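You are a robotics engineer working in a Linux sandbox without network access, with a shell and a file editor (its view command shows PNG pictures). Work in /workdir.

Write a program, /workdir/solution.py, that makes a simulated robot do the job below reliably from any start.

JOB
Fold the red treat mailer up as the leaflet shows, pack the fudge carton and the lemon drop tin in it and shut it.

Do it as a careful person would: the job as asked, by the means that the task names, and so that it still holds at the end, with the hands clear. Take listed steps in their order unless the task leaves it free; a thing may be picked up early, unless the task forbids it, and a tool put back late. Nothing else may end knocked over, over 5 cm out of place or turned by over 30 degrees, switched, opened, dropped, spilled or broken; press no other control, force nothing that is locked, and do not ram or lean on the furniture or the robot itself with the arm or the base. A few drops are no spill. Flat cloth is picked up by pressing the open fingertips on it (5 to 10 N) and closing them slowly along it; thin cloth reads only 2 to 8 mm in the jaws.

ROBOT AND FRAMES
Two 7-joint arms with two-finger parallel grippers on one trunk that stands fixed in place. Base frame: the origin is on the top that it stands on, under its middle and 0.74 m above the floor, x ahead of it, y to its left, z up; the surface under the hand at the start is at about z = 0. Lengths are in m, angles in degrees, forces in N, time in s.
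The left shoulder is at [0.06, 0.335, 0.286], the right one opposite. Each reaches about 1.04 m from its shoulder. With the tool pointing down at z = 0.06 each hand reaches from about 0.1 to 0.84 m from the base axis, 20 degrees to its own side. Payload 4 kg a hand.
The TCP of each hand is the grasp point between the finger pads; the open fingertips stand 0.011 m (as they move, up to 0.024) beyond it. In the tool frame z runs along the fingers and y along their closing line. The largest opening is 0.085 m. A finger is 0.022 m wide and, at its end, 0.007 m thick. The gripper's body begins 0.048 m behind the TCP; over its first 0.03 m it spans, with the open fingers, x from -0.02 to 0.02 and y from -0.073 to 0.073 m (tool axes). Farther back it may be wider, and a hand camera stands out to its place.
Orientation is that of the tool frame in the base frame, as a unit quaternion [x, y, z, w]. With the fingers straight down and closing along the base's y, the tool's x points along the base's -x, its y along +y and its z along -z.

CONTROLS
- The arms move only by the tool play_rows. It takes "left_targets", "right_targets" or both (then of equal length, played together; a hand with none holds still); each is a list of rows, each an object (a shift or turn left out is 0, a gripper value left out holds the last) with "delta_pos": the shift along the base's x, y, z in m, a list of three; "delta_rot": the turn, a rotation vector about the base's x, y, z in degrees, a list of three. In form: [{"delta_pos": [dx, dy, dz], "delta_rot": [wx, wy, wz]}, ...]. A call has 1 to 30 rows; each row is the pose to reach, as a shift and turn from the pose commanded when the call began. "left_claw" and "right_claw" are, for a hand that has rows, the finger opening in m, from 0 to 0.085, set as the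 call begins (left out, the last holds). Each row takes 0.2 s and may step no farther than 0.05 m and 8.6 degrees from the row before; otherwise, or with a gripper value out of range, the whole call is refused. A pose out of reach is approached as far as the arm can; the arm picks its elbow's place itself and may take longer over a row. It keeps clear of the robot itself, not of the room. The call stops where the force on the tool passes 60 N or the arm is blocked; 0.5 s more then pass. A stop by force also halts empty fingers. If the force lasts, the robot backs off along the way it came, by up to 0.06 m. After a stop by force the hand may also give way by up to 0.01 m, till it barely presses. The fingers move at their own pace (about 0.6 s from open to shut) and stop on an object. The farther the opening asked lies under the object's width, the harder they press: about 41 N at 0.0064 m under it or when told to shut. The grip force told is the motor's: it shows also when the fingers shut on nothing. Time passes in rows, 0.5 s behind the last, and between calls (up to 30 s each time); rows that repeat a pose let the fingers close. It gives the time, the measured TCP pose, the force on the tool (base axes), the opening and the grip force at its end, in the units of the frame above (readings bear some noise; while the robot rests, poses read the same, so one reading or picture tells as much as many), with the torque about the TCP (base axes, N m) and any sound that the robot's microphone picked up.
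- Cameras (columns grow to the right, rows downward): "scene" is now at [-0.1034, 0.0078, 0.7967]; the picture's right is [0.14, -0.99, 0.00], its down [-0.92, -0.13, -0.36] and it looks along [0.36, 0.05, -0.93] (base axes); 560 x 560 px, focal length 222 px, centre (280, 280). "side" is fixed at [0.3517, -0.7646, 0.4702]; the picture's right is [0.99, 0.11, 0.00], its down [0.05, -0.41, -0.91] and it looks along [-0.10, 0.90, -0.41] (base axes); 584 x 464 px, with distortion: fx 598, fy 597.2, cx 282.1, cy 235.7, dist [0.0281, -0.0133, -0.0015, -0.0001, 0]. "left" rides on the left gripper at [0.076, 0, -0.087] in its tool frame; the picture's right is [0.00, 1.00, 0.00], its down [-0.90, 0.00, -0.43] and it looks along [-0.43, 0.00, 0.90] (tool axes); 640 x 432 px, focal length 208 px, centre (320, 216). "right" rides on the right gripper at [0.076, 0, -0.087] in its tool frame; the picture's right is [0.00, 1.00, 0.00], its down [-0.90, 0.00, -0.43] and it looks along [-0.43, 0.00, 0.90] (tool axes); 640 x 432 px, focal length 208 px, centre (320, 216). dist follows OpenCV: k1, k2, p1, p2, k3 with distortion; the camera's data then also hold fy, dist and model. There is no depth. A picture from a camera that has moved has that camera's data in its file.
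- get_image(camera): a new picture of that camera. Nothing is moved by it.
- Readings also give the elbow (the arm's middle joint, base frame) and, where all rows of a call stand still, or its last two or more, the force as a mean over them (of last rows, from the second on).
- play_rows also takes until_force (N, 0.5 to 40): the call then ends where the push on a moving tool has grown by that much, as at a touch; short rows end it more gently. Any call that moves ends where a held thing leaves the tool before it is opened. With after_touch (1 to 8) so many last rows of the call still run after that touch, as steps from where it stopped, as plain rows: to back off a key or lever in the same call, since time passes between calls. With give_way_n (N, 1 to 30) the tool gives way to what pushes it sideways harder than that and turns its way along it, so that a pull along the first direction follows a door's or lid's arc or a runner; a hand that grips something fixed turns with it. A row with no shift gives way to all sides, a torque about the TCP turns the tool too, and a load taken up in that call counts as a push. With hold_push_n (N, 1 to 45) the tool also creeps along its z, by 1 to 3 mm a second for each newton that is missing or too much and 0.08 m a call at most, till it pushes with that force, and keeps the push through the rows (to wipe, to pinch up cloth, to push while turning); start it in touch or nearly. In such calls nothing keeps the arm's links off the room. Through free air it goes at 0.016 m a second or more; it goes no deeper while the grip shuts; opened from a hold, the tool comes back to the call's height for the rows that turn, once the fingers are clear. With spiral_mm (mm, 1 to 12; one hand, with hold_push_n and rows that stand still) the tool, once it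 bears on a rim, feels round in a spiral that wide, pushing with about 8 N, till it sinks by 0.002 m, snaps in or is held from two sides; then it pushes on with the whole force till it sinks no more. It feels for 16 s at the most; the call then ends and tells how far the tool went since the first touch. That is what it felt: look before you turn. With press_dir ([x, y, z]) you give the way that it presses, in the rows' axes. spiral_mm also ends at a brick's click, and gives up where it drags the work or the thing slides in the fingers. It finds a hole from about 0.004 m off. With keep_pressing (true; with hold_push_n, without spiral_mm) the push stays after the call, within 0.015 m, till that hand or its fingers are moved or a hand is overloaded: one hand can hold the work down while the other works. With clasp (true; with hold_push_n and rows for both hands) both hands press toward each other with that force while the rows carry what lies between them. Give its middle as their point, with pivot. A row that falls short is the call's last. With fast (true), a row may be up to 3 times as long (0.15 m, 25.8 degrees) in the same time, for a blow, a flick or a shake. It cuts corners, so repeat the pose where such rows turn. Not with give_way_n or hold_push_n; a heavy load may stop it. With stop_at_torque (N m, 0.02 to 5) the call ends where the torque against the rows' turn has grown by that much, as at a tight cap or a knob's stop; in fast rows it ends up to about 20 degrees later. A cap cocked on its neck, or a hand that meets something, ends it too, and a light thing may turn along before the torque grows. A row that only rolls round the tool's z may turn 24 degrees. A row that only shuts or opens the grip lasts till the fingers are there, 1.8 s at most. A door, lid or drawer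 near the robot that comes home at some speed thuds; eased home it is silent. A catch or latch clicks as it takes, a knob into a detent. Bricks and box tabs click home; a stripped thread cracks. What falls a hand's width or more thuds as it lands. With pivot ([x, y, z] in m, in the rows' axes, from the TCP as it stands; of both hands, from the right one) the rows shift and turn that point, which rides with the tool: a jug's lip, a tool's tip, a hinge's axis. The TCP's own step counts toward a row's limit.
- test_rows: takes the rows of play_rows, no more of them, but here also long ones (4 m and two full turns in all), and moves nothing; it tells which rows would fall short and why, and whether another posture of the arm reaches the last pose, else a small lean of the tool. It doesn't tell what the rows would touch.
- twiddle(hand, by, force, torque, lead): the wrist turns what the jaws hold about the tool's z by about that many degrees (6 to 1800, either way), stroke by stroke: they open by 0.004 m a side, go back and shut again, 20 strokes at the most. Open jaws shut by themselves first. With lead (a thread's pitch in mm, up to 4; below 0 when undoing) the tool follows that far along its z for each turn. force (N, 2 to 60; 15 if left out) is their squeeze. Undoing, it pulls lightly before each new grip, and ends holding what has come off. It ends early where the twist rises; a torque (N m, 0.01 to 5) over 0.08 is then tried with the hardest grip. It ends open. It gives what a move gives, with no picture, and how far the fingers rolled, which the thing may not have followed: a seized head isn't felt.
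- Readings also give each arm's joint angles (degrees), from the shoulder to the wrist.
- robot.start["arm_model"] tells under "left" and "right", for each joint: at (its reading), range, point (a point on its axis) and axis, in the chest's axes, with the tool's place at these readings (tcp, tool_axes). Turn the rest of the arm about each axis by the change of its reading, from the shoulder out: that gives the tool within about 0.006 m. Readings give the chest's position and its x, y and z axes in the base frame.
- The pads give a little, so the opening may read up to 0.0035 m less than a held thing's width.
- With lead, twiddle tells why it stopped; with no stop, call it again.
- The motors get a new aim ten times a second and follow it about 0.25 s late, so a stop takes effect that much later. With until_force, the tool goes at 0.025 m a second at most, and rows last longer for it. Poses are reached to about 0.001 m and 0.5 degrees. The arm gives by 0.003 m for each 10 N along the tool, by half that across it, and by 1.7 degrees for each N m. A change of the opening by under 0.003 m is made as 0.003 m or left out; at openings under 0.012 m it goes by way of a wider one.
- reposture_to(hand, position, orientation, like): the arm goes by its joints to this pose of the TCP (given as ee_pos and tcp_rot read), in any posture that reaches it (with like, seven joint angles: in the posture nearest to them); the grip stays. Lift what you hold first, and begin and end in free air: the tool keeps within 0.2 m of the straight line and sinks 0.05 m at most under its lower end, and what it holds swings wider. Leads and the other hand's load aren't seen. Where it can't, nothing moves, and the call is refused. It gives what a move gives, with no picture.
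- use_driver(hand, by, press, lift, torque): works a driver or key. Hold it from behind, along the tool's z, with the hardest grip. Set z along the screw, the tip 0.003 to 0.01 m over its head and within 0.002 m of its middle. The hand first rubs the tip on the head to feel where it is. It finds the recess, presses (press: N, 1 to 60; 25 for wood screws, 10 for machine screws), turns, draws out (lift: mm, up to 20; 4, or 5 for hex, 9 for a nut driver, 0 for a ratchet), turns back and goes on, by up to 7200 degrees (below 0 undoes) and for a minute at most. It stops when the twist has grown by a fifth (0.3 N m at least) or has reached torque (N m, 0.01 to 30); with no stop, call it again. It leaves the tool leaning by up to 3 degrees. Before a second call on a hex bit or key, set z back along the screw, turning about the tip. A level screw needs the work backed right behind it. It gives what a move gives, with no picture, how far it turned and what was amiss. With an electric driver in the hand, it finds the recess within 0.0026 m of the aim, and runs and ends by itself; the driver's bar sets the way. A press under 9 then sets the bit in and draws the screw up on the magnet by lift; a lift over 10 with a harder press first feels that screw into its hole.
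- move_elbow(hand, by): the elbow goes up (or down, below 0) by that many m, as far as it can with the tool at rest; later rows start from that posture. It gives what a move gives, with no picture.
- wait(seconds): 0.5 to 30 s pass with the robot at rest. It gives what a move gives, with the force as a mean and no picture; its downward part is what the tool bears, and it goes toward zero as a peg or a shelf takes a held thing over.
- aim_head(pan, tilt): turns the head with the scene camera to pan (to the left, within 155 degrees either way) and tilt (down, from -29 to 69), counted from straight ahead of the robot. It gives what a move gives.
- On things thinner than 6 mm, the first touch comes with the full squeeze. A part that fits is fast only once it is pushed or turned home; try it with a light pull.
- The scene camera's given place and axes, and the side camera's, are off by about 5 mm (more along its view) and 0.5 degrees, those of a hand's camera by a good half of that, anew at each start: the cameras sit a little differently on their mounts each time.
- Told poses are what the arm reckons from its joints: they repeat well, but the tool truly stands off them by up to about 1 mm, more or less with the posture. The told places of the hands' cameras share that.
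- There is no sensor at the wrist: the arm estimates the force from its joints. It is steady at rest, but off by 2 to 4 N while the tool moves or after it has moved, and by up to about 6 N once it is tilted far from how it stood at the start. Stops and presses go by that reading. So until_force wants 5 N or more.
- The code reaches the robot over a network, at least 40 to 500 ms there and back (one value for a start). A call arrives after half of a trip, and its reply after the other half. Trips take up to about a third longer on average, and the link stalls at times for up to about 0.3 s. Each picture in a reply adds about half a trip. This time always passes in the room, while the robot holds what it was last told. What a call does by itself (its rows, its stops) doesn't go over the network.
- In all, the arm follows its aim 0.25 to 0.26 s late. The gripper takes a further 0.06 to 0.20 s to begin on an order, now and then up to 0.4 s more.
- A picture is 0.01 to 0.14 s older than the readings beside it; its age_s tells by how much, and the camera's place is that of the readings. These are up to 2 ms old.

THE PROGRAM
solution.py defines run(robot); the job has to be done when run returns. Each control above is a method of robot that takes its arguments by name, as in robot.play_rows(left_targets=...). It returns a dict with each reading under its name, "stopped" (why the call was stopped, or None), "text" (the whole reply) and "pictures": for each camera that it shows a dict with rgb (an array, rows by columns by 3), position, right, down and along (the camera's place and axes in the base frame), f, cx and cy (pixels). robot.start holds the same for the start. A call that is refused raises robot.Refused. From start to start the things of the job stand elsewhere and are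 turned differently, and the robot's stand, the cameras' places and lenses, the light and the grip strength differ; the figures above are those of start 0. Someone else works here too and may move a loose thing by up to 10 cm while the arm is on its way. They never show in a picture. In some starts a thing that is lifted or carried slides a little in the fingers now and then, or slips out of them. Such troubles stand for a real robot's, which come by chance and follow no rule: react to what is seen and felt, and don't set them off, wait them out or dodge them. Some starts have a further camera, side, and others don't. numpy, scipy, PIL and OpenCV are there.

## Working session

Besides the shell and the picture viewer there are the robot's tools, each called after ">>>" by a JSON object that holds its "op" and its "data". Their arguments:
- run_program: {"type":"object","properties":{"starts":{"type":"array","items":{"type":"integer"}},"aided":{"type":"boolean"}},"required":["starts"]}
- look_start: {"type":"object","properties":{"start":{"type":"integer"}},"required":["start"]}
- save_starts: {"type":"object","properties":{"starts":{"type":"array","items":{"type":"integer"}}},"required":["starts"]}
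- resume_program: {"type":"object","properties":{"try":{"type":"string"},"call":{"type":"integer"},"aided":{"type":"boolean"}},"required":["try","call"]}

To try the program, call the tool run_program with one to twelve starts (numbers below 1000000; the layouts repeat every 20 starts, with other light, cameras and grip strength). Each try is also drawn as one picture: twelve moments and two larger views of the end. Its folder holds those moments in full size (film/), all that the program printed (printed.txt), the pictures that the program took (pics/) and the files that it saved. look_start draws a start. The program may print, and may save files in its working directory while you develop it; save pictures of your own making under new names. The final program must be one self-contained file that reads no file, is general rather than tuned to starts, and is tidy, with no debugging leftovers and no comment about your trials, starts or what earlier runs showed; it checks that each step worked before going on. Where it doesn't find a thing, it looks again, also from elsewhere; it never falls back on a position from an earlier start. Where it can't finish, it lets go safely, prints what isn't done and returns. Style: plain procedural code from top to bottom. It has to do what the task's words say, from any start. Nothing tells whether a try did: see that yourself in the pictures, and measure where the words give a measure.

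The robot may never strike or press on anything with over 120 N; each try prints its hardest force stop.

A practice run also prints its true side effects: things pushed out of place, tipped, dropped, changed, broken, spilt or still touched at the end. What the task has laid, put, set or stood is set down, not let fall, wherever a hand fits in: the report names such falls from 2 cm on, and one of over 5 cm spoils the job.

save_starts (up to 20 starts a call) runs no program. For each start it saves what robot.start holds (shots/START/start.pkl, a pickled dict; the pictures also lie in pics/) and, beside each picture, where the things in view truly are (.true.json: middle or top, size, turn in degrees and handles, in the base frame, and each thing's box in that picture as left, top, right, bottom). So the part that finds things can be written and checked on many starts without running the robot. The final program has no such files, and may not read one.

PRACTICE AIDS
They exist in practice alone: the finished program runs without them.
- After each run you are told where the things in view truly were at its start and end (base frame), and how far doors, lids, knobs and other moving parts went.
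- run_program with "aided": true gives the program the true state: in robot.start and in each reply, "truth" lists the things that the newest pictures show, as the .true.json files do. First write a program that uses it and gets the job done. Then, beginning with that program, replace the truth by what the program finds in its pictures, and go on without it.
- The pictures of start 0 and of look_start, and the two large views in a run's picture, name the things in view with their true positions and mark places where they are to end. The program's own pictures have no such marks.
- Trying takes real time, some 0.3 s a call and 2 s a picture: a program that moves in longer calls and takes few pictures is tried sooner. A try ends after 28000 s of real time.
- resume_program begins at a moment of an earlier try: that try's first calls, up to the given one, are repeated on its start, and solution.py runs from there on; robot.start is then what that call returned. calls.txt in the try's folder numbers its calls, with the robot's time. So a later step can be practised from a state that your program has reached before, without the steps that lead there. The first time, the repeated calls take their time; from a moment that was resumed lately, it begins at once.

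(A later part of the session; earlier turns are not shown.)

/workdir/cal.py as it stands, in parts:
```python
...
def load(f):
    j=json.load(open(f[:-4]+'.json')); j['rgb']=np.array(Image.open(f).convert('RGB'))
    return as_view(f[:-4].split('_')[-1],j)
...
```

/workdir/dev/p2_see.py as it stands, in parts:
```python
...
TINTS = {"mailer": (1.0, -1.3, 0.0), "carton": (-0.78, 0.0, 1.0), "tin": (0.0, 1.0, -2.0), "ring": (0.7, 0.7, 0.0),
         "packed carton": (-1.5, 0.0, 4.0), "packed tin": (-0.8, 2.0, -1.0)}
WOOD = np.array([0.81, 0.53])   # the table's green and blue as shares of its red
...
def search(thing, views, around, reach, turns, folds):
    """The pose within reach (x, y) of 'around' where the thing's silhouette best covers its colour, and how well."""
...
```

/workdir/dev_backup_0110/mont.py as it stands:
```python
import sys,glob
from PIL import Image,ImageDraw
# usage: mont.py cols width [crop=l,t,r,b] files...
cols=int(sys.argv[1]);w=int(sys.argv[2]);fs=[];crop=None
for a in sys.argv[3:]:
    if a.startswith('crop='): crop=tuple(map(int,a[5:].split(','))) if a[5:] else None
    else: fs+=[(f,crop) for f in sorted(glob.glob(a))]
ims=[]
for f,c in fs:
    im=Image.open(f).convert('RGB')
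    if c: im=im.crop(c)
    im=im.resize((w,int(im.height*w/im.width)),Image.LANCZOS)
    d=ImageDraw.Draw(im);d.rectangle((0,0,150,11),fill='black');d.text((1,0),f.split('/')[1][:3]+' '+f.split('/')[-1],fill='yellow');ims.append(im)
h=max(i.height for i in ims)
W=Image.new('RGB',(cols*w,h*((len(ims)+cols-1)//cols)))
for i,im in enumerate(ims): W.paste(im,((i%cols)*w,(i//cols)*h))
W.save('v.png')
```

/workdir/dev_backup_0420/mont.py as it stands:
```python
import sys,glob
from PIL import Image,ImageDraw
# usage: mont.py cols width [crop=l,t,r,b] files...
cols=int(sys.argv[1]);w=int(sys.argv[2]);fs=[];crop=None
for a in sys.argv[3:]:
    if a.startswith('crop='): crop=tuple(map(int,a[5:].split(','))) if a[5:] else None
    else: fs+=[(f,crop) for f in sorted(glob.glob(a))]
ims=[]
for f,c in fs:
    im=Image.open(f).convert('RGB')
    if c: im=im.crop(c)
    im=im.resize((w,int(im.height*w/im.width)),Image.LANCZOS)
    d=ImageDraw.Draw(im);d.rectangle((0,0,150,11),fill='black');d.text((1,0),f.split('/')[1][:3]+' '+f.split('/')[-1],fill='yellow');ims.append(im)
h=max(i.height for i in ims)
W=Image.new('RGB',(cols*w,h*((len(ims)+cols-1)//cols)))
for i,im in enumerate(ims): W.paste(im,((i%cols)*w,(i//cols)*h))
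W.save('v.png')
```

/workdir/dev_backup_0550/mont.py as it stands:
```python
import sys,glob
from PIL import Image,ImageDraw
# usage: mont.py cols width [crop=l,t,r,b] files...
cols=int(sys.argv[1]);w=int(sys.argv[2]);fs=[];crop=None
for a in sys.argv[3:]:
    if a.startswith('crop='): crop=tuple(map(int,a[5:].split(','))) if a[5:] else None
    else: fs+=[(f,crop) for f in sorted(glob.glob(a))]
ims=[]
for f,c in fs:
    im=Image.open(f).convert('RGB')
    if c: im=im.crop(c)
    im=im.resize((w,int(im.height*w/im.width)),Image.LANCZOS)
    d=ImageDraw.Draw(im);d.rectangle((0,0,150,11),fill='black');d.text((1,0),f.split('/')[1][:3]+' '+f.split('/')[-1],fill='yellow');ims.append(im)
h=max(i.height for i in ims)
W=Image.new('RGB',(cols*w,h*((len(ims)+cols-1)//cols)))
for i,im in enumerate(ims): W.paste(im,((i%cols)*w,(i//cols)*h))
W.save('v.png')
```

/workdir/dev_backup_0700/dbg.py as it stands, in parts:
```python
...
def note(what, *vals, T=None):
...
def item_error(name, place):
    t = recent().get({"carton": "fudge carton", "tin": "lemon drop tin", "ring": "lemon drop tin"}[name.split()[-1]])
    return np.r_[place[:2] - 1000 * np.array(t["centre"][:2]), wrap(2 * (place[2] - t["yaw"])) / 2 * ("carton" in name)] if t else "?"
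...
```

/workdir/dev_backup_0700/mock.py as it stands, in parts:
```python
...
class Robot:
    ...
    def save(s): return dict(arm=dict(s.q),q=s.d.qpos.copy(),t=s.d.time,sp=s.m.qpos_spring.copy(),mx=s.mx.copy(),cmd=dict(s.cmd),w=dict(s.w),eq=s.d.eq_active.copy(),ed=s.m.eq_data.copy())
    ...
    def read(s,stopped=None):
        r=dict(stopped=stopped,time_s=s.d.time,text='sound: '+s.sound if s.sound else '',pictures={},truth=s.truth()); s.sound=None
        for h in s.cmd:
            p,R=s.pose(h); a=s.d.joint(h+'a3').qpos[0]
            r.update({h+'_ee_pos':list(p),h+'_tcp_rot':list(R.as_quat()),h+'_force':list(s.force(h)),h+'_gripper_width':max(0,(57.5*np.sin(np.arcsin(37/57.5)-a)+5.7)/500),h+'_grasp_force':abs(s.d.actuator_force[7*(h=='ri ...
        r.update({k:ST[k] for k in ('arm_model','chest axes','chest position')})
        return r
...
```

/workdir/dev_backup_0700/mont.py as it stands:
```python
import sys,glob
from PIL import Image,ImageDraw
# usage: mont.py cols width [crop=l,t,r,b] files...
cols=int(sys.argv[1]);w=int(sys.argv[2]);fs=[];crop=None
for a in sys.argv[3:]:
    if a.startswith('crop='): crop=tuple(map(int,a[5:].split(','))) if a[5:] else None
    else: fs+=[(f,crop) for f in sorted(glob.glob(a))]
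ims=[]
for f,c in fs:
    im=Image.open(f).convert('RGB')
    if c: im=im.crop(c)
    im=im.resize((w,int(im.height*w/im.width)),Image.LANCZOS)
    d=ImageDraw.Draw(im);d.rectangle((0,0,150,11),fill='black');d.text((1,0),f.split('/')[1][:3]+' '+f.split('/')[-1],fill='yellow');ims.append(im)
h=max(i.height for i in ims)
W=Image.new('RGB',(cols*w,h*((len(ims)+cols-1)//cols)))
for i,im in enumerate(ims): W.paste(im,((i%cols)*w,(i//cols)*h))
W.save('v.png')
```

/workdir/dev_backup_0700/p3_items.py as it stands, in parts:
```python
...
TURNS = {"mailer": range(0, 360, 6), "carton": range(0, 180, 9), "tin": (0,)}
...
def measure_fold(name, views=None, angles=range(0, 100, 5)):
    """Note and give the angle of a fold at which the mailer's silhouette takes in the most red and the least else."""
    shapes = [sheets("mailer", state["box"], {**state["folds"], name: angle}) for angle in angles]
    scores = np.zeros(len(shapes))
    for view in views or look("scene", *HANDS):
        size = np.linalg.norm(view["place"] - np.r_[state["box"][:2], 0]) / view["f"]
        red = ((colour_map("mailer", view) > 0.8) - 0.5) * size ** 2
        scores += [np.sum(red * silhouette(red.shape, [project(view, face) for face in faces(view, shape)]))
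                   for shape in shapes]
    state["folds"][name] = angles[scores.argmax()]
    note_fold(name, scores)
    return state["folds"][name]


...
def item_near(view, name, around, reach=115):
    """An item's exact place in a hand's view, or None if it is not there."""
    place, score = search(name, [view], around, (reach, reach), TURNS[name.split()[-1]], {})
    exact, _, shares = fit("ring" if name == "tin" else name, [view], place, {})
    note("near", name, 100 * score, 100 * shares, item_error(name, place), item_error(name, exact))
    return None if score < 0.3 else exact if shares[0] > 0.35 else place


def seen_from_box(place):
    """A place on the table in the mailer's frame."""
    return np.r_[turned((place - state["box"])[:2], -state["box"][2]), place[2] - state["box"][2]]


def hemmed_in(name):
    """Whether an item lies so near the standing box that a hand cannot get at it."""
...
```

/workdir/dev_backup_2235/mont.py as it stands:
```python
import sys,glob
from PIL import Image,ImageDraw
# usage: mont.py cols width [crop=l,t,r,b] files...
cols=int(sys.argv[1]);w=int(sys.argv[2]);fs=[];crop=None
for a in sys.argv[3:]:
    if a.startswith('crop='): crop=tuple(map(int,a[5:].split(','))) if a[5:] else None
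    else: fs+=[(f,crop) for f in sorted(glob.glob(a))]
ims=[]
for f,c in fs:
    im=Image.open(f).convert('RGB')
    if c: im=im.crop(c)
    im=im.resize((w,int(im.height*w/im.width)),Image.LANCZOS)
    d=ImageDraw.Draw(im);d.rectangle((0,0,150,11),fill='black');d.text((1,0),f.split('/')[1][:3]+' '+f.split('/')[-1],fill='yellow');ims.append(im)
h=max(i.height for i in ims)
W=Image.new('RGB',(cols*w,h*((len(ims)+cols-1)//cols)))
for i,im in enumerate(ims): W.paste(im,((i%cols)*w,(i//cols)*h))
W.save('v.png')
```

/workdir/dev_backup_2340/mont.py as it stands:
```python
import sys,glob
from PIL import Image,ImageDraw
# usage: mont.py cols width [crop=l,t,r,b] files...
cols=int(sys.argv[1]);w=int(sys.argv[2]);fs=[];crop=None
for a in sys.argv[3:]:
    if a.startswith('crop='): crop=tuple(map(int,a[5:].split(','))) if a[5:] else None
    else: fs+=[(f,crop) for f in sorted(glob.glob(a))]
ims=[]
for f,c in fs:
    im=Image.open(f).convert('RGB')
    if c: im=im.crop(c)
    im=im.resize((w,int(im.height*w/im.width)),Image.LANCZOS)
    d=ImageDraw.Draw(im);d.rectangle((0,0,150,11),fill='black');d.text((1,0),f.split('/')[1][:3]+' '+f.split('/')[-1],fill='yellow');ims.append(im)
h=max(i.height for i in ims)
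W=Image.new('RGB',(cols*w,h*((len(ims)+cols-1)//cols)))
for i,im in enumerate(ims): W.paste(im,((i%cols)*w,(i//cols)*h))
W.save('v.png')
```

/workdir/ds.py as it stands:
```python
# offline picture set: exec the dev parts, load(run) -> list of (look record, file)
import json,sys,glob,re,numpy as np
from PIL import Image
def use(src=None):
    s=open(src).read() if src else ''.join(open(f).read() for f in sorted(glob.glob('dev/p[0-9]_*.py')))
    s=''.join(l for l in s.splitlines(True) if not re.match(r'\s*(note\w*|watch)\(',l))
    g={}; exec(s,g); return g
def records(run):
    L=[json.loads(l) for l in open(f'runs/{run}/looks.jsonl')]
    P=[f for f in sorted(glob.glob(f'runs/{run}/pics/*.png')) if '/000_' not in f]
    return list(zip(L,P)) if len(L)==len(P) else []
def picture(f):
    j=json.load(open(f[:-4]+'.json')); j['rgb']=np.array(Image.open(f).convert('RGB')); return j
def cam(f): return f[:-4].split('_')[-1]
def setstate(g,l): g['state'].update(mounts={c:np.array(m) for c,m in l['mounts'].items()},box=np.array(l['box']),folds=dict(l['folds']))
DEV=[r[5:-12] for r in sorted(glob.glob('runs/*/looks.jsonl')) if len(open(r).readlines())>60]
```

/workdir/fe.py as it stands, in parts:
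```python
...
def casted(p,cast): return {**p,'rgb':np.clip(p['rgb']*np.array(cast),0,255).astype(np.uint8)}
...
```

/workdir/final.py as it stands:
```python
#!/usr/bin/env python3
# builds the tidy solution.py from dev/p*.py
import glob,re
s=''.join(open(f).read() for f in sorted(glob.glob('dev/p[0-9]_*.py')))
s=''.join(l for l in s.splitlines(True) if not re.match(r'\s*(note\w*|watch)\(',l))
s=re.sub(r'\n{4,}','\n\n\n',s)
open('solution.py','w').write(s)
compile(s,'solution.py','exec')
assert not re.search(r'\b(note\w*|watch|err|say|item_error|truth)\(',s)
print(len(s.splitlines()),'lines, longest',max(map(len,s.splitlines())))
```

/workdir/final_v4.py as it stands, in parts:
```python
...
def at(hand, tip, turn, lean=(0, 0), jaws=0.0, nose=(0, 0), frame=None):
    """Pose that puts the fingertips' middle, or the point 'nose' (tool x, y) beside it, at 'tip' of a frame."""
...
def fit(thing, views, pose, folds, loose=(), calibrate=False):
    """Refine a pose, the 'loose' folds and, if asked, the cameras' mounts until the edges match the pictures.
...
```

```bash
cd /workdir && sed -i 's/red = ((colour_map("mailer", view) > 0.8) - 0.5)/red = ((colour_map("mailer", view) >= 1) - 0.5)/' dev/p3_items.py && cat > x.py <<'P'
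from fe import *
import pickle
g=use(); g['state'].update(mounts={c:np.zeros(6) for c in('scene','left','right')})
D=pickle.load(open('pk.pkl','rb')); out=[]
for f,b in D:
    p=picture(f); row={}
    for cast in ((1,1,1),(1.1,.9,.85)):
        v=g['as_view'](cam(f),casted(p,cast))
        for name,turns in(('tin',(0,)),('carton',range(0,180,18))):
            row[name,cast[1]]=[g['search']('packed '+name,[dict(v,rgb=v['rgb']*np.float32([k,1,1]))],b,(62,62),turns,{}) for k in (1,.8,.65,.5)]
    out.append((f,b,row))
pickle.dump(out,open('x.pkl','wb'))
for name in('tin','carton'):
  for c in (1,.9):
    S=np.array([[s for _,s in r[name,c]] for _,_,r in out])*100; pres=np.array([max(s for _,s in r[name,1]) for _,_,r in out])>.45
    print(name,c,'present',pres.sum(),'min per gain',S[pres].min(0).astype(int),'lowest best-of-3',np.sort(S[pres,:3].max(1))[:6].astype(int),'| absent max',S[~pres].max(0).astype(int))
    sp=[np.linalg.norm(r[name,c][int(np.argmax([s for _,s in r[name,c]][:3]))][0][:2]-r[name,1][0][0][:2]) for (_,_,r),ok in zip(out,pres) if ok]; print('   shift',np.sort(sp)[-6:].round(1))
print([ (f[5:],[int(100*s) for _,s in r['carton',1]]) for f,_,r in out if max(s for _,s in r['carton',1])<.6])
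P
time python3 x.py; grep -h "home" runs/0[789]*/notes.txt | sed 's/|.*//' | awk '{$1="";$2="";$3="";print}' | sed 's/\[ */[/g; s/  */ /g' | sort | awk 'NR%2' | head -30
```

```text
tin 1 present 103 min per gain [18 19  0  0] lowest best-of-3 [46 69 75 76 76 76] | absent max [ 8 19 26 31]
   shift [2.5 2.5 2.5 2.5 2.5 3.5]
tin 0.9 present 103 min per gain [12 24  0  0] lowest best-of-3 [40 69 75 76 76 76] | absent max [15 19 26 31]
   shift [2.5 2.5 2.5 2.5 2.5 3.5]
carton 1 present 195 min per gain [46 60 49  0] lowest best-of-3 [61 62 64 65 66 66] | absent max [41 41 38 31]
   shift [2.5 3.5 3.5 3.5 3.5 3.5]
carton 0.9 present 195 min per gain [36 55 60 48] lowest best-of-3 [61 61 63 65 65 65] | absent max [40 40 38 32]
   shift [3.5 3.5 3.5 3.5 3.5 3.5]
[('069_start14/pics/144_right.png', [0, 0, 0, 1]), ('069_start14/pics/157_right.png', [0, 0, 0, 2]), ('069_start14/pics/173_left.png', [0, 1, 2, 4]), ('069_start14/pics/186_left.png', [0, 1, 0, 0]), ('069_start18/pics/180_right.png', [1, 1, 2, 6]), ('069_start18/pics/193_right.png', [0, 0, 1, 0]), ('069_start18/pics/208_left.png', [0, 1, 1, 0]), ('069_start18/pics/221_left.png', [0, 0, 0, 0]), ('069_start2/pics/157_right.png', [9, 0, 0, 0]), ('069_start2/pics/170_right.png', [4, 0, 0, 0]), ('069_start2/pics/186_left.png', [0, 0, 2, 4]), ('069_start2/pics/199_left.png', [0, 1, 1, 0]), ('069_start7/pics/157_right.png', [1, 1, 2, 21]), ('069_start7/pics/170_right.png', [0, 0, 1, 7]), ('069_start7/pics/186_left.png', [0, 0, 0, 0]), ('069_start7/pics/199_left.png', [0, 0, 0, 0]), ('080_start208/pics/355_right.png', [3, 3, 3, 2]), ('084_start303/pics/369_right.png', [35, 30, 29, 23]), ('084_start303/pics/381_right.png', [12, 9, 7, 2]), ('085_start303/pics/443_right.png', [41, 41, 38, 31]), ('086_start303/pics/379_right.png',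 [5, 3, 3, 4])]
 L d[-0. 0.1 4.9] z80.4 F[-1 2 14] R d[-0.2 -0.1 -0.2] z52.2 F[0 0 -1]
 L d[-0.1 -0.7 0.7] z53.1 F[-1 -1 2] R d[1.3 -0.7 3.5] z80.2 F[-3 -2 14]
 L d[0.2 0. 4.6] z80.4 F[-4 2 10] R d[0.9 1. 0.5] z52.9 F[0 0 1]
 L d[0.3 0.4 5. ] z80.3 F[-2 0 14] R d[0.3 -0.2 -0.7] z51.7 F[2 0 -1]
 L d[0.5 -0. 4.7] z80.2 F[-3 1 14] R d[0.6 -0.1 -0.8] z51.6 F[1 0 -1]
 L d[0.5 0.7 5.2] z80.1 F[-3 3 14] R d[0.8 0.6 -0.6] z51.8 F[2 1 -2]
 L d[0.6 0.5 4.6] z80.2 F[-2 4 12] R d[0.3 -0.5 0.9] z250.9 F[2 2 0]
 L d[0.7 0.1 5.3] z80.7 F[-6 2 13] R d[0.9 0.4 -0.5] z51.9 F[0 0 1]
 L d[0.7 0.4 4.9] z80.4 F[-1 1 12] R d[0.3 -0.1 -0.7] z51.7 F[-2 0 1]
 L d[0.8 -0.9 0.9] z53.3 F[-1 -1 2] R d[0.7 -1.4 4.8] z79.7 F[-2 -2 13]
 L d[0.9 0.4 4.2] z80.1 F[-1 3 14] R d[0.5 -0.4 -0.2] z52.2 F[-1 0 -1]
 L d[1. -0.1 3.2] z80.5 F[-2 2 10] R d[0.2 0.8 0.1] z52.5 F[-2 0 0]
 L d[1.2 0.1 5.5] z80.4 F[-5 2 15] R d[0.9 -0.3 0.4] z52.8 F[0 0 0]
 the tab of a side wall does not click home
real	1m4.997s
user	1m4.579s
sys	0m0.400s
```

```bash
cd /workdir && cat > x2.py <<'P'
from fe import *
import pickle
g=use(); g['state'].update(mounts={c:np.zeros(6) for c in('scene','left','right')})
O=pickle.load(open('x.pkl','rb')); name=sys.argv[1]; tints=eval(sys.argv[2])
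O=[o for o in O if not o[0].startswith(('runs/069','runs/084','runs/085_start303/pics/443'))]
S=[]; pres=[]
for f,b,r in O:
    best=max(r[name,1],key=lambda x:x[1]); pres.append(best[1]>.45); turns=(0,) if name=='tin' else (best[0][2]-b[2],) if pres[-1] else range(0,180,18)
    p=picture(f); row=[]
    for cast in ((1,1,1),(1.1,.9,.85),(.9,1.05,1.12)):
        v=g['as_view'](cam(f),casted(p,cast)); l=[]
        for t in tints:
            g['TINTS']['packed '+name]=t; pl,s=g['search']('packed '+name,[v],b,(62,62),turns,{})
            l.append((100*s,np.linalg.norm(pl[:2]-best[0][:2])))
        row.append(l)
    S.append(row)
S=np.array(S); pres=np.array(pres)
for i,t in enumerate(tints): print(name,t,' | '.join('%s abs %d sh %.0f'%(np.sort(S[pres,c,i,0])[:4].astype(int),S[~pres,c,i,0].max(),S[pres,c,i,1].max()) for c in range(3)))
print([O[i][0] for i in np.argsort(np.where(pres,S[:,0,-1,0],100))[:3]])
P
(python3 x2.py tin "[(-.8,2,-1),(-.6,2,-1.6),(-.5,2,-1.8),(-.4,2,-2),(-.4,2,-1.7),(-.6,2.6,-2.2)]" & python3 x2.py carton "[(-1.5,0,4),(-.8,-1.5,4),(-1,-1,4),(-.5,-2.5,4),(-1,-2.5,5.5),(-1.2,0,4)]"; wait)
```

```text
tin (-0.8, 2, -1) [18 43 44 44] abs 8 sh 4 | [12 32 40 42] abs 8 sh 4 | [18 46 57 57] abs 6 sh 2
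tin (-0.6, 2, -1.6) [44 71 72 73] abs 0 sh 4 | [38 71 71 73] abs 0 sh 4 | [44 68 72 72] abs 0 sh 4
tin (-0.5, 2, -1.8) [60 76 77 79] abs 0 sh 4 | [56 77 77 78] abs 0 sh 4 | [60 73 76 77] abs 5 sh 4
tin (-0.4, 2, -2) [72 74 78 79] abs 0 sh 4 | [70 74 78 79] abs 0 sh 4 | [72 74 76 78] abs 7 sh 4
tin (-0.4, 2, -1.7) [60 77 78 79] abs 2 sh 4 | [60 75 77 78] abs 3 sh 4 | [70 77 78 78] abs 1 sh 4
tin (-0.6, 2.6, -2.2) [66 78 78 80] abs 1 sh 4 | [67 75 78 80] abs 1 sh 4 | [72 78 78 79] abs 1 sh 4
['runs/086_start303/pics/430_right.png', 'runs/097_start842/pics/359_left.png', 'runs/080_start204/pics/363_left.png']
carton (-1.5, 0, 4) [46 49 59 61] abs 5 sh 4 | [36 40 58 60] abs 7 sh 4 | [47 50 60 62] abs 3 sh 4
carton (-0.8, -1.5, 4) [57 58 59 65] abs 12 sh 4 | [48 51 58 65] abs 17 sh 4 | [58 60 60 62] abs 6 sh 4
carton (-1, -1, 4) [55 57 59 63] abs 8 sh 4 | [46 49 58 63] abs 11 sh 4 | [56 58 60 63] abs 4 sh 4
carton (-0.5, -2.5, 4) [51 51 51 53] abs 9 sh 6 | [40 44 50 50] abs 3 sh 4 | [53 54 60 64] abs 16 sh 4
carton (-1, -2.5, 5.5) [58 59 59 66] abs 17 sh 4 | [49 51 58 66] abs 24 sh 4 | [59 60 61 61] abs 7 sh 4
carton (-1.2, 0, 4) [60 61 62 63] abs 3 sh 4 | [53 56 59 61] abs 4 sh 4 | [53 58 60 61] abs 3 sh 4
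['runs/086_start303/pics/430_right.png', 'runs/097_start842/pics/359_left.png', 'runs/085_start303/pics/469_right.png']
```

```bash
cd /workdir && sed -i 's/"packed carton": (-1.5, 0.0, 4.0), "packed tin": (-0.8, 2.0, -1.0)/"packed carton": (-1.2, 0.0, 4.0), "packed tin": (-0.5, 2.2, -2.0)/' dev/p2_see.py && cat > x.py <<'P'
from fe import *
import pickle
G={'old':use('final_v4.py'),'new':use()}
for g in G.values(): g['state'].update(mounts={c:np.zeros(6) for c in('scene','left','right')})
D=pickle.load(open('pk.pkl','rb')); d=collections.defaultdict(list)
for f,b in D:
    if f.startswith('runs/069'): continue
    p=picture(f)
    for name in('packed tin','packed carton'):
        r=[g['item_near'](g['as_view'](cam(f),p),name,b,62) for g in G.values()]
        if (r[0] is None)!=(r[1] is None): print(f,name,r)
        elif r[0] is not None: d[name].append((round(float(np.linalg.norm((r[0]-r[1])[:2])),1),round(float(abs(g['wrap'](2*(r[0]-r[1])[2]))/2),1),f[5:]))
for k,v in d.items(): print(k,len(v),np.median([x[0] for x in v]),sorted(v)[-5:],sorted(x[1] for x in v)[-4:])
P
cat > x2.py <<'P'
from fe import *
G={'old':use('final_v4.py'),'new':use()}; res=collections.defaultdict(list)
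for run in [r for r in DEV if r>='075']:
    R=records(run); at={l['n']:i for i,(l,f) in enumerate(R)}; first=True
    for line in open(f'runs/{run}/notes.txt'):
        m=re.search(r'#(\d+) (items|near (?!packed))',line)
        if not m or int(m[1]) not in at: continue
        i=at[int(m[1])]; l=R[i][0]
        if m[2]=='items' and not first: continue
        P=[(cam(f),picture(f)) for _,f in R[i-2*(m[2]=='items'):i+1]]
        for cast in ((1,1,1),(1.1,.9,.8),(.9,1.05,1.15)):
            for k,g in G.items():
                setstate(g,l); views=[g['as_view'](c,casted(p,cast)) for c,p in P]
                for name in (('carton','tin') if m[2]=='items' else [line.split()[3]]):
                    if m[2]=='items':
                        pl,s=g['search'](name,views,g['TABLE_MIDDLE'],g['TABLE_REACH'],g['TURNS'][name][::2],{}); res['far',name,cast,k].append((s,*pl[:2]))
                    else:
                        pl,s=g['search'](name,views,np.array(l['items'][name]),(115,115),g['TURNS'][name],{}); ex,_,sh=g['fit']('ring' if name=='tin' else name,views,pl,{}); res['near',name,cast,k].append((s,*(ex if sh[0]>.35 else pl)[:2]))
        first=False
for k in sorted(res):
    a=np.array(res[k]); ref=np.array(res[k[0],k[1],(1,1,1),'old']); print(*k,len(a),np.sort(100*a[:,0])[:5].astype(int),'shift',np.sort(np.linalg.norm((a-ref)[:,1:],axis=1))[-3:].round(1))
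P
(python3 x.py & python3 x2.py; wait)
```

```text
runs/097_start842/pics/359_left.png packed tin [None, array([ 432.74808831,    2.41886799, -245.8168203 ])]
packed carton 185 0.1 [(1.5, 0.0, '087_start400/pics/349_right.png'), (1.7, 0.1, '075_start112/pics/345_right.png'), (1.7, 0.2, '076_start112/pics/387_right.png'), (1.8, 0.0, '076_start112/pics/399_right.png'), (6.4, 5.2, '084_start303/pics/369_right.png')] [1.1, 1.3, 2.5, 5.2]
packed tin 95 0.2 [(0.8, 0.3, '076_start112/pics/412_right.png'), (0.9, 0.3, '076_start112/pics/449_right.png'), (1.3, 0.0, '085_start303/pics/457_right.png'), (1.6, 0.0, '080_start204/pics/363_left.png'), (2.5, 0.0, '086_start303/pics/444_right.png')] [0.4, 0.5, 0.5, 0.6]
far carton (0.9, 1.05, 1.15) new 22 [135 138 162 174 187] shift [2.5 2.5 2.5]
far carton (0.9, 1.05, 1.15) old 22 [143 143 156 159 168] shift [2.5 2.5 5.6]
far carton (1, 1, 1) new 22 [113 117 125 132 141] shift [2.5 2.5 2.5]
far carton (1, 1, 1) old 22 [131 132 137 139 180] shift [0. 0. 0.]
far carton (1.1, 0.9, 0.8) new 22 [71 85 91 98 99] shift [2.5 2.5 3.5]
far carton (1.1, 0.9, 0.8) old 22 [23 63 69 69 70] shift [3.5 3.5 3.5]
far tin (0.9, 1.05, 1.15) new 22 [ 75  95 101 113 129] shift [0.  0.  2.5]
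far tin (0.9, 1.05, 1.15) old 22 [ 80  97 106 120 134] shift [0.  0.  2.5]
far tin (1, 1, 1) new 22 [ 99 116 132 134 141] shift [0.  0.  2.5]
far tin (1, 1, 1) old 22 [ 96 110 127 128 138] shift [0. 0. 0.]
far tin (1.1, 0.9, 0.8) new 22 [124 129 139 143 146] shift [2.5 2.5 3.5]
far tin (1.1, 0.9, 0.8) old 22 [114 132 136 140 151] shift [2.5 2.5 3.5]
near carton (0.9, 1.05, 1.15) new 44 [58 59 62 63 66] shift [3.2 4.  7.1]
near carton (0.9, 1.05, 1.15) old 44 [34 50 59 59 61] shift [ 6.6  7.  14.4]
near carton (1, 1, 1) new 44 [47 48 50 51 51] shift [3.7 4.  4.1]
near carton (1, 1, 1) old 44 [38 51 54 58 59] shift [0. 0. 0.]
near carton (1.1, 0.9, 0.8) new 44 [39 41 44 44 45] shift [3.9 4.  4.6]
near carton (1.1, 0.9, 0.8) old 44 [ 2  7 20 31 33] shift [3.5 4.6 5.9]
near tin (0.9, 1.05, 1.15) new 46 [23 35 48 52 53] shift [0. 0. 0.]
near tin (0.9, 1.05, 1.15) old 46 [26 38 51 55 55] shift [0. 0. 0.]
near tin (1, 1, 1) new 46 [31 43 56 60 61] shift [0. 0. 0.]
near tin (1, 1, 1) old 46 [29 42 56 58 59] shift [0. 0. 0.]
near tin (1.1, 0.9, 0.8) new 46 [31 47 57 61 62] shift [0.  0.  0.1]
near tin (1.1, 0.9, 0.8) old 46 [33 46 59 61 62] shift [0.  0.  0.1]
```

```bash
cd /workdir && cat > x2.py <<'P'
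from fe import *
import cv2
G={'old':use('final_v4.py'),'new':use()}; out=[]
for run in [r for r in DEV if r>='069']:
    R=records(run); at={l['n']:i for i,(l,f) in enumerate(R)}
    for line in open(f'runs/{run}/notes.txt'):
        m=re.search(r'#(\d+) near (tin|carton)',line)
        if not m or int(m[1]) not in at: continue
        l,f=R[at[int(m[1])]]; name=m[2]; p=picture(f); r=[]
        tr=[t for t in l['truth'] or [] if t['name'].endswith(name)]
        for k,g in G.items():
            setstate(g,l); v=g['as_view'](cam(f),p)
            pl,s=g['search'](name,[v],np.array(l['items'][name]),(115,115),g['TURNS'][name],{}); ex,_,sh=g['fit']('ring' if name=='tin' else name,[v],pl,{})
            e=(ex if sh[0]>.35 else pl); r.append((int(100*s),int(100*sh[0]),round(float(np.linalg.norm(e[:2]-1000*np.array(tr[0]['centre'][:2]))),1) if tr else -1,e))
        out.append((name,f,r,g['project'](v,np.r_[pl[:2],17])))
T=[]
for name in('tin','carton'):
    O=[o for o in out if o[0]==name]
    for i,k in enumerate(G): print(name,k,'err',np.sort([o[2][i][2] for o in O if o[2][i][2]>=0])[::-1][:8],'shares',np.sort([o[2][i][1] for o in O])[:8])
    L=sorted(O,key=lambda o:o[2][1][0])[:5] if name=='tin' else sorted(O,key=lambda o:o[2][1][0])[:5]+sorted(O,key=lambda o:-np.linalg.norm((o[2][0][3]-o[2][1][3])[:2]))[:5]
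    for _,f,r,(u,w) in L:
        t=np.array(Image.open(f).convert('RGB').crop((u-110,w-80,u+110,w+80)).resize((308,224))); cv2.putText(t,f[5:].replace('_start',' ').replace('/pics/',' '),(2,10),0,.38,(0,255,0)); cv2.putText(t,str([x[:3] for x in r]),(2,218),0,.4,(0,255,0)); T.append(t)
Image.fromarray(np.vstack([np.hstack(T[i:i+5]) for i in range(0,len(T),5)])).save('v.png')
P
python3 x2.py
```

```text
tin old err [10.4 10.1  9.   6.   3.6  3.1  2.6  2.2] shares [30 36 41 44 66 91 91 91]
tin new err [10.4 10.1  9.   6.   3.6  3.1  2.5  2.2] shares [30 38 41 44 66 86 91 91]
carton old err [335.3 174.5   7.8   4.8   4.4   3.9   3.7   3.4] shares [ 0  2  2  4  5  5 10 15]
carton new err [335.3 174.5   7.8   5.8   5.4   4.7   4.1   3.8] shares [ 0  0  4  5  5  6  9 15]
```

View /workdir/v.png

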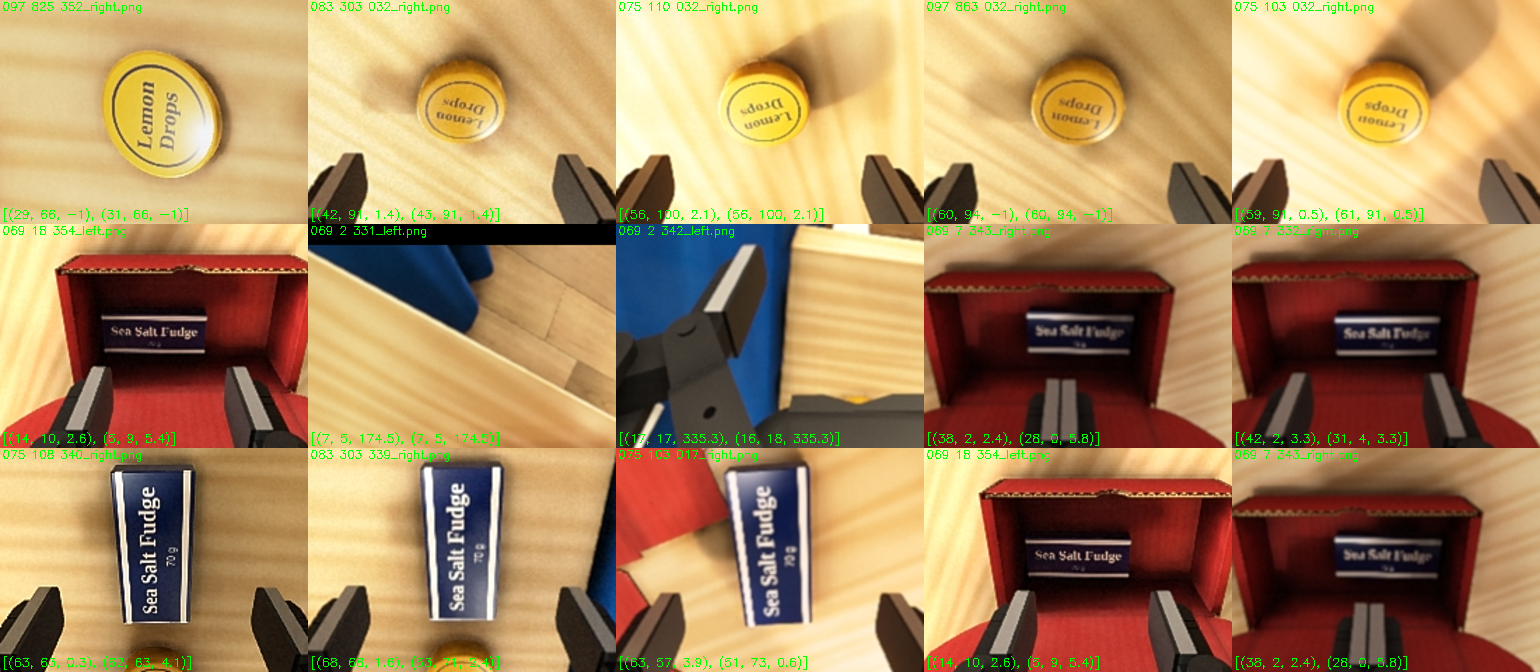

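```bash
cd /workdir && python3 - <<'P'
p='dev/p3_items.py'; s=open(p).read()
old=s[s.index('    place, score = search(name, [view], around, (reach, reach)'):s.index('def seen_from_box')]
new='''    place, score = search(name, [view], around, (reach, reach), TURNS[name.split()[-1]], {})
    # A glare can wash the tin's colour out, but not the ring on its lid.
    fits = [fit("ring", [view], start, {}) for start in (place, around)] if name == "tin" else [
        fit(name, [view], place, {})]
    exact, _, (share,) = max(fits, key=lambda result: result[2][0])
    note("near", name, 100 * score, 100 * share, item_error(name, place), item_error(name, exact))
    if score < 0.3:
        return exact if name == "tin" and share > 0.55 else None
    return exact if share > 0.35 else place


'''
s=s.replace(old,new); open(p,'w').write(s)
P
cat > x2.py <<'P'
from fe import *
import cv2
G={'old':use('final_v4.py'),'new':use()}; g=G['new']; res=collections.defaultdict(list); T=[]; rng=np.random.default_rng(0); neg=[]
for run in [r for r in DEV if r>='075']:
    R=records(run); at={l['n']:i for i,(l,f) in enumerate(R)}
    for line in open(f'runs/{run}/notes.txt'):
        m=re.search(r'#(\d+) near (tin)',line)
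        if not m or int(m[1]) not in at: continue
        l,f=R[at[int(m[1])]]; p=picture(f); setstate(g,l); v=g['as_view'](cam(f),p); around=np.array(l['items']['tin'])
        ref=g['item_near'](v,'tin',around)
        if '825' in f and '352' in f:
            a=g['project'](v,np.r_[ref[:2],17]); print('profile',[int(p['rgb'][int(a[1]+.45*k),int(a[0]+k),2]) for k in range(-36,40,6)])
        neg+=[g['fit']('ring',[v],ref+np.r_[d*g['unit'](a),0],{})[2][0] for d in(12,25,50,80) for a in rng.uniform(0,360,2)]
        if np.linalg.norm((ref-around)[:2])>20: continue
        u=g['project'](v,np.r_[ref[:2],17]); mask=g['silhouette'](v['rgb'].shape[:2],[g['project'](v,np.c_[ref[:2]+25*g['CIRCLE'],np.full(36,17)])])
        rad=np.sqrt(mask.sum()/np.pi); yy,xx=np.mgrid[:432,:640]
        for off in (0,.5,1):
            c=u+off*rad*g['unit'](rng.uniform(0,360)); veil=1.1/(1+((xx-c[0])**2+(yy-c[1])**2)/(.45*rad)**2)*cv2.GaussianBlur(np.float32(mask),(3,3),0)
            q={**p,'rgb':(255*np.clip((p['rgb']/255.)**2.2+veil[...,None],0,1)**(1/2.2)).astype(np.uint8)}
            if len(T)<12: T.append(np.array(Image.fromarray(q['rgb']).crop((u[0]-50,u[1]-50,u[0]+50,u[1]+50)).resize((130,130))))
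            for k,h in G.items():
                setstate(h,l); r=h['item_near'](h['as_view'](cam(f),q),'tin',around); res[off,k].append(-1 if r is None else np.linalg.norm((r-ref)[:2]))
for k in sorted(res): a=np.array(res[k]); print(k,'missed',(a<0).sum(),'of',len(a),'err',np.sort(a)[-4:].round(1))
print('wrong starts',np.sort(neg)[-8:].round(2))
Image.fromarray(np.hstack(T)).save('v.png')
P
python3 x2.py
```

```text
profile [47, 95, 55, 61, 82, 141, 101, 101, 157, 177, 211, 240, 245]
(0, 'new') missed 4 of 45 err [0.  0.  0.  0.1]
(0, 'old') missed 45 of 45 err [-1 -1 -1 -1]
(0.5, 'new') missed 2 of 45 err [0.2 0.2 0.3 0.7]
(0.5, 'old') missed 45 of 45 err [-1 -1 -1 -1]
(1, 'new') missed 1 of 45 err [0.3 0.3 0.4 0.5]
(1, 'old') missed 45 of 45 err [-1 -1 -1 -1]
wrong starts [0.36 0.36 0.36 0.36 0.39 0.39 0.44 0.44]
```

View /workdir/v.png

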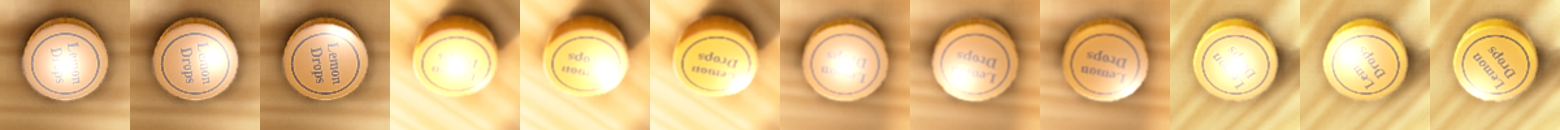

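```bash
cd /workdir && python3 - <<'P'
p='dev/p3_items.py'; s=open(p).read()
old=s[s.index('    place, score = search(name, [view], around, (reach, reach)'):s.index('def seen_from_box')]
new='''    place, score = search(name, [view], around, (reach, reach), TURNS[name.split()[-1]], {})
    if name == "tin" and score < 0.3:
        # A glare can wash the tin's colour out, but not the ring on its lid.
        exact, _, shares = max((fit("ring", [view], start, {}) for start in (place, around)),
                               key=lambda result: result[2][0])
        note("glare", 100 * score, 100 * shares)
        return exact if shares[0] > 0.55 else None
    exact, _, shares = fit("ring" if name == "tin" else name, [view], place, {})
    note("near", name, 100 * score, 100 * shares, item_error(name, place), item_error(name, exact))
    return None if score < 0.3 else exact if shares[0] > 0.35 else place


'''
s=s.replace(old,new); open(p,'w').write(s)
from ds import *
for l,f in records('097_start863')[-22:]: print(l['n'],f.split('/')[-1],end='; ')
P
for r in runs/097*; do grep -h "LOC.*tf~\|backed\|entered\|home" $r/notes.txt | sed 's/|.*//; s/\[ */[/g; s/  */ /g' | awk '{$1="";$2="";printf "%s;",$0}' | sed 's/LOC \[[^]]*\] moved//; s/ z[0-9.]*//g' | cut -c1-330; echo; done
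```

```text
395 425_right.png; 401 431_scene.png; 404 434_scene.png; 405 435_left.png; 406 436_right.png; 410 440_scene.png; 411 441_left.png; 412 442_right.png; 416 446_scene.png; 419 449_scene.png; 421 451_scene.png; 431 461_scene.png; 434 464_scene.png; 435 465_left.png; 436 466_right.png; 437 467_scene.png; 438 468_left.png; 439 469_right.png; 447 477_scene.png; 449 479_scene.png; 450 480_left.png; 451 481_right.png;    [0.6 -1. 1.2] lid~2 tf~14;  backed L d[0.9 -0.4 0. ] F[0 0 1] R d[-0.1 0.6 -0.1] F[4 -1 0];  entered L d[0.6 1.4 -1.1] F[-1 4 1] R d[0.2 0.7 3.4] F[-4 0 6];  home L d[0.9 0.5 5.3] F[0 1 13] R d[0.1 0.8 0.4] F[4 1 1];

   [1.5 -0.6 0.3] lid~2 tf~15;  backed L d[-0.7 1.2 -1.1] F[2 0 1] R d[0.1 -0.5 -0.4] F[1 -2 -2];  entered L d[-0.5 2.7 -2. ] F[1 2 0] R d[0.8 -0.4 3.7] F[-2 -3 7];  home L d[0.1 1.4 4.1] F[-1 3 12] R d[0.6 -0.7 -0.1] F[-1 2 -2];

   [-0.1 1.1 0.2] lid~3 tf~14;  backed L d[0.5 -0.6 -0.2] F[2 0 0] R d[0.1 -0.1 -0.5] F[1 -2 1];  entered L d[0.7 1.2 -1.1] F[2 3 0] R d[0.6 -0.3 3.5] F[-3 -5 7];  home L d[0.9 0.4 4.2] F[-1 3 14] R d[0.5 -0.4 -0.2] F[-1 0 -1];

   [-0.7 -3.1 1.8] lid~1 tf~13;  backed L d[0.1 0.2 0.3] F[0 0 1] R d[-0.4 0.6 -0.7] F[1 -3 0];  entered L d[0.1 2.4 -1.3] F[-1 3 0] R d[-0.2 -0.1 3.1] F[-1 -3 8];  home L d[0.7 -0.2 5.2] F[-3 2 13] R d[-0.7 0.3 -0.2] F[1 0 0];


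   [0.7 -0.9 -0.2] lid~1 tf~15;  backed L d[-0. 0.6 -0.6] F[1 0 0] R d[0.2 -0.6 0.5] F[2 -2 0];  entered L d[-0.2 1.8 -1.7] F[1 3 0] R d[0.8 -0. 3.6] F[0 1 5];  home L d[1.4 6.1 2.9] F[1 10 10] R d[0.5 -4.4 -0.5] F[1 -7 1];  home L d[0.6 0.5 4.6] F[-2 4 12] R d[0.3 -0.5 0.9] F[2 2 0];

   [-0.1 -1.6 -0.5] lid~2 tf~15;  backed L d[1. -0.4 0.6] F[1 -2 2] R d[0. -0.2 -0.5] F[0 -2 2];  entered L d[1.3 -1.4 3.5] F[-3 3 7] R d[0.5 -1.7 -2.1] F[0 -3 2];  home L d[0.8 -0.9 0.9] F[-1 -1 2] R d[0.7 -1.4 4.8] F[-2 -2 13];

   [0.1 -1.2 0.8] lid~2 tf~15;  backed L d[0.4 -0. -0.7] F[1 2 1] R d[0.3 0.2 -1.2] F[2 0 -2];  entered L d[0.2 2.4 -1.8] F[1 3 1] R d[0.8 0.2 3.3] F[-1 -4 10];  home L d[0.5 0.7 5.2] F[-3 3 14] R d[0.8 0.6 -0.6] F[2 1 -2];

   [0.3 -2.6 1.8] lid~2 tf~16;  backed L d[0.7 0.4 -0.8] F[-4 -3 -1] R d[0.4 0.2 -0.7] F[0 -1 3];  entered L d[-0.1 1.9 -1.7] F[-2 1 0] R d[1.1 0.2 3.5] F[-2 -3 8];  home L d[0.7 0.1 5.3] F[-6 2 13] R d[0.9 0.4 -0.5] F[0 0 1];


   [1.3 -2.1 0.8] lid~2 tf~15;  backed L d[0.5 -0. -0.5] F[2 -2 -2] R d[0.8 0.5 -0.5] F[0 2 1];  entered L d[0.8 1.5 -1.4] F[0 4 -2] R d[1.1 0.1 3.4] F[0 -3 6];  home L d[0.9 -0.4 3.3] F[-1 0 9] R d[0.7 0.7 0.1] F[1 2 1];

   [-1.2 -1.4 -0.9] lid~2 tf~18;  backed L d[0.3 -0.9 -0.8] F[-1 2 2] R d[-0.3 0.6 -0.2] F[1 1 -1];  entered L d[0.5 -0.3 3.4] F[0 5 9] R d[0.4 -2.9 -1.6] F[1 0 1];  home L d[0.3 -0.6 -0.7] F[0 0 1] R d[0.7 -0.3 4.6] F[-2 -1 11];
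```

```bash
cd /workdir && P=runs/097_start863/pics; python3 dev/mont.py 3 520 crop=200,140,440,320 $P/451_scene.png $P/461_scene.png $P/464_scene.png crop=160,60,480,300 $P/465_left.png $P/466_right.png $P/480_left.png; cat runs/097_start863/calls.txt | sed -n 420,434p | tr '\n' ';'
```

```text
420 618.4 s play_rows;421 618.5 s get_image;422 620.1 s play_rows;423 621.3 s play_rows;424 623.9 s play_rows;425 624.8 s play_rows;426 626.0 s play_rows;427 626.8 s play_rows;428 627.6 s play_rows;429 634.2 s play_rows;430 635.0 s play_rows;431 635.0 s get_image;432 638.9 s play_rows;433 641.1 s play_rows;434 641.2 s get_image;
```

View /workdir/v.png

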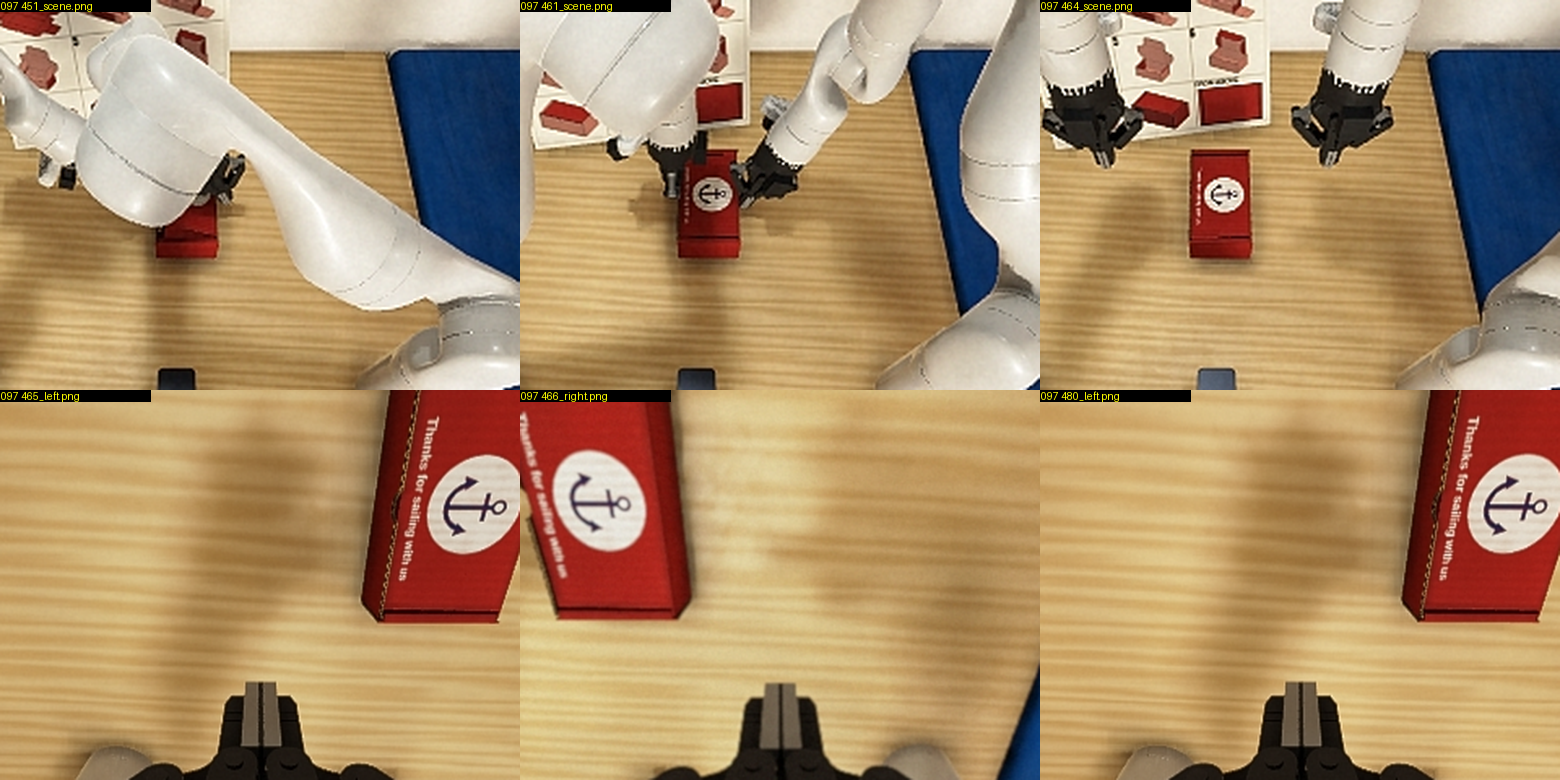

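```bash
cd /workdir && python3 final.py && cp solution.py final_v5.py && rm -rf dev_backup_0850 && cp -r dev dev_backup_0850
```

```text
1492 lines, longest 120
```

>>> {"op": "save_starts", "data": {"starts": [1000,1001,1002,1003,1004,1005,1006,1007,1008,1009,1010,1011,1012,1013,1014,1015,1016,1017,1018,1019]}}

```text
shots/1000: start.pkl, pics/000_scene.true.json, pics/000_right.true.json, pics/000_left.true.json, pics/000_side.true.json
shots/1001: start.pkl, pics/000_scene.true.json, pics/000_right.true.json, pics/000_left.true.json, pics/000_side.true.json
shots/1002: start.pkl, pics/000_scene.true.json, pics/000_right.true.json, pics/000_left.true.json, pics/000_side.true.json
shots/1003: start.pkl, pics/000_scene.true.json, pics/000_right.true.json, pics/000_left.true.json, pics/000_side.true.json
shots/1004: start.pkl, pics/000_scene.true.json, pics/000_right.true.json, pics/000_left.true.json, pics/000_side.true.json
shots/1005: start.pkl, pics/000_scene.true.json, pics/000_right.true.json, pics/000_left.true.json, pics/000_side.true.json
shots/1006: start.pkl, pics/000_scene.true.json, pics/000_right.true.json, pics/000_left.true.json, pics/000_side.true.json
shots/1007: start.pkl, pics/000_scene.true.json, pics/000_right.true.json, pics/000_left.true.json, pics/000_side.true.json
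shots/1008: start.pkl, pics/000_scene.true.json, pics/000_right.true.json, pics/000_left.true.json, pics/000_side.true.json
shots/1009: start.pkl, pics/000_scene.true.json, pics/000_right.true.json, pics/000_left.true.json, pics/000_side.true.json
shots/1010: start.pkl, pics/000_scene.true.json, pics/000_right.true.json, pics/000_left.true.json, pics/000_side.true.json
shots/1011: start.pkl, pics/000_scene.true.json, pics/000_right.true.json, pics/000_left.true.json, pics/000_side.true.json
shots/1012: start.pkl, pics/000_scene.true.json, pics/000_right.true.json, pics/000_left.true.json, pics/000_side.true.json
shots/1013: start.pkl, pics/000_scene.true.json, pics/000_right.true.json, pics/000_left.true.json, pics/000_side.true.json
shots/1014: start.pkl, pics/000_scene.true.json, pics/000_right.true.json, pics/000_left.true.json, pics/000_side.true.json
shots/1015: start.pkl, pics/000_scene.true.json, pics/000_right.true.json, pics/000_left.true.json, pics/000_side.true.json
shots/1016: start.pkl, pics/000_scene.true.json, pics/000_right.true.json, pics/000_left.true.json, pics/000_side.true.json
shots/1017: start.pkl, pics/000_scene.true.json, pics/000_right.true.json, pics/000_left.true.json, pics/000_side.true.json
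shots/1018: start.pkl, pics/000_scene.true.json, pics/000_right.true.json, pics/000_left.true.json, pics/000_side.true.json
shots/1019: start.pkl, pics/000_scene.true.json, pics/000_right.true.json, pics/000_left.true.json, pics/000_side.true.json
```

```bash
cd /workdir; ls shots/1000 shots/1000/pics | head -20
```

```text
shots/1000:
pics
start.pkl

shots/1000/pics:
000_left.json
000_left.png
000_left.true.json
000_right.json
000_right.png
000_right.true.json
000_scene.json
000_scene.png
000_scene.true.json
000_side.json
000_side.png
000_side.true.json
```

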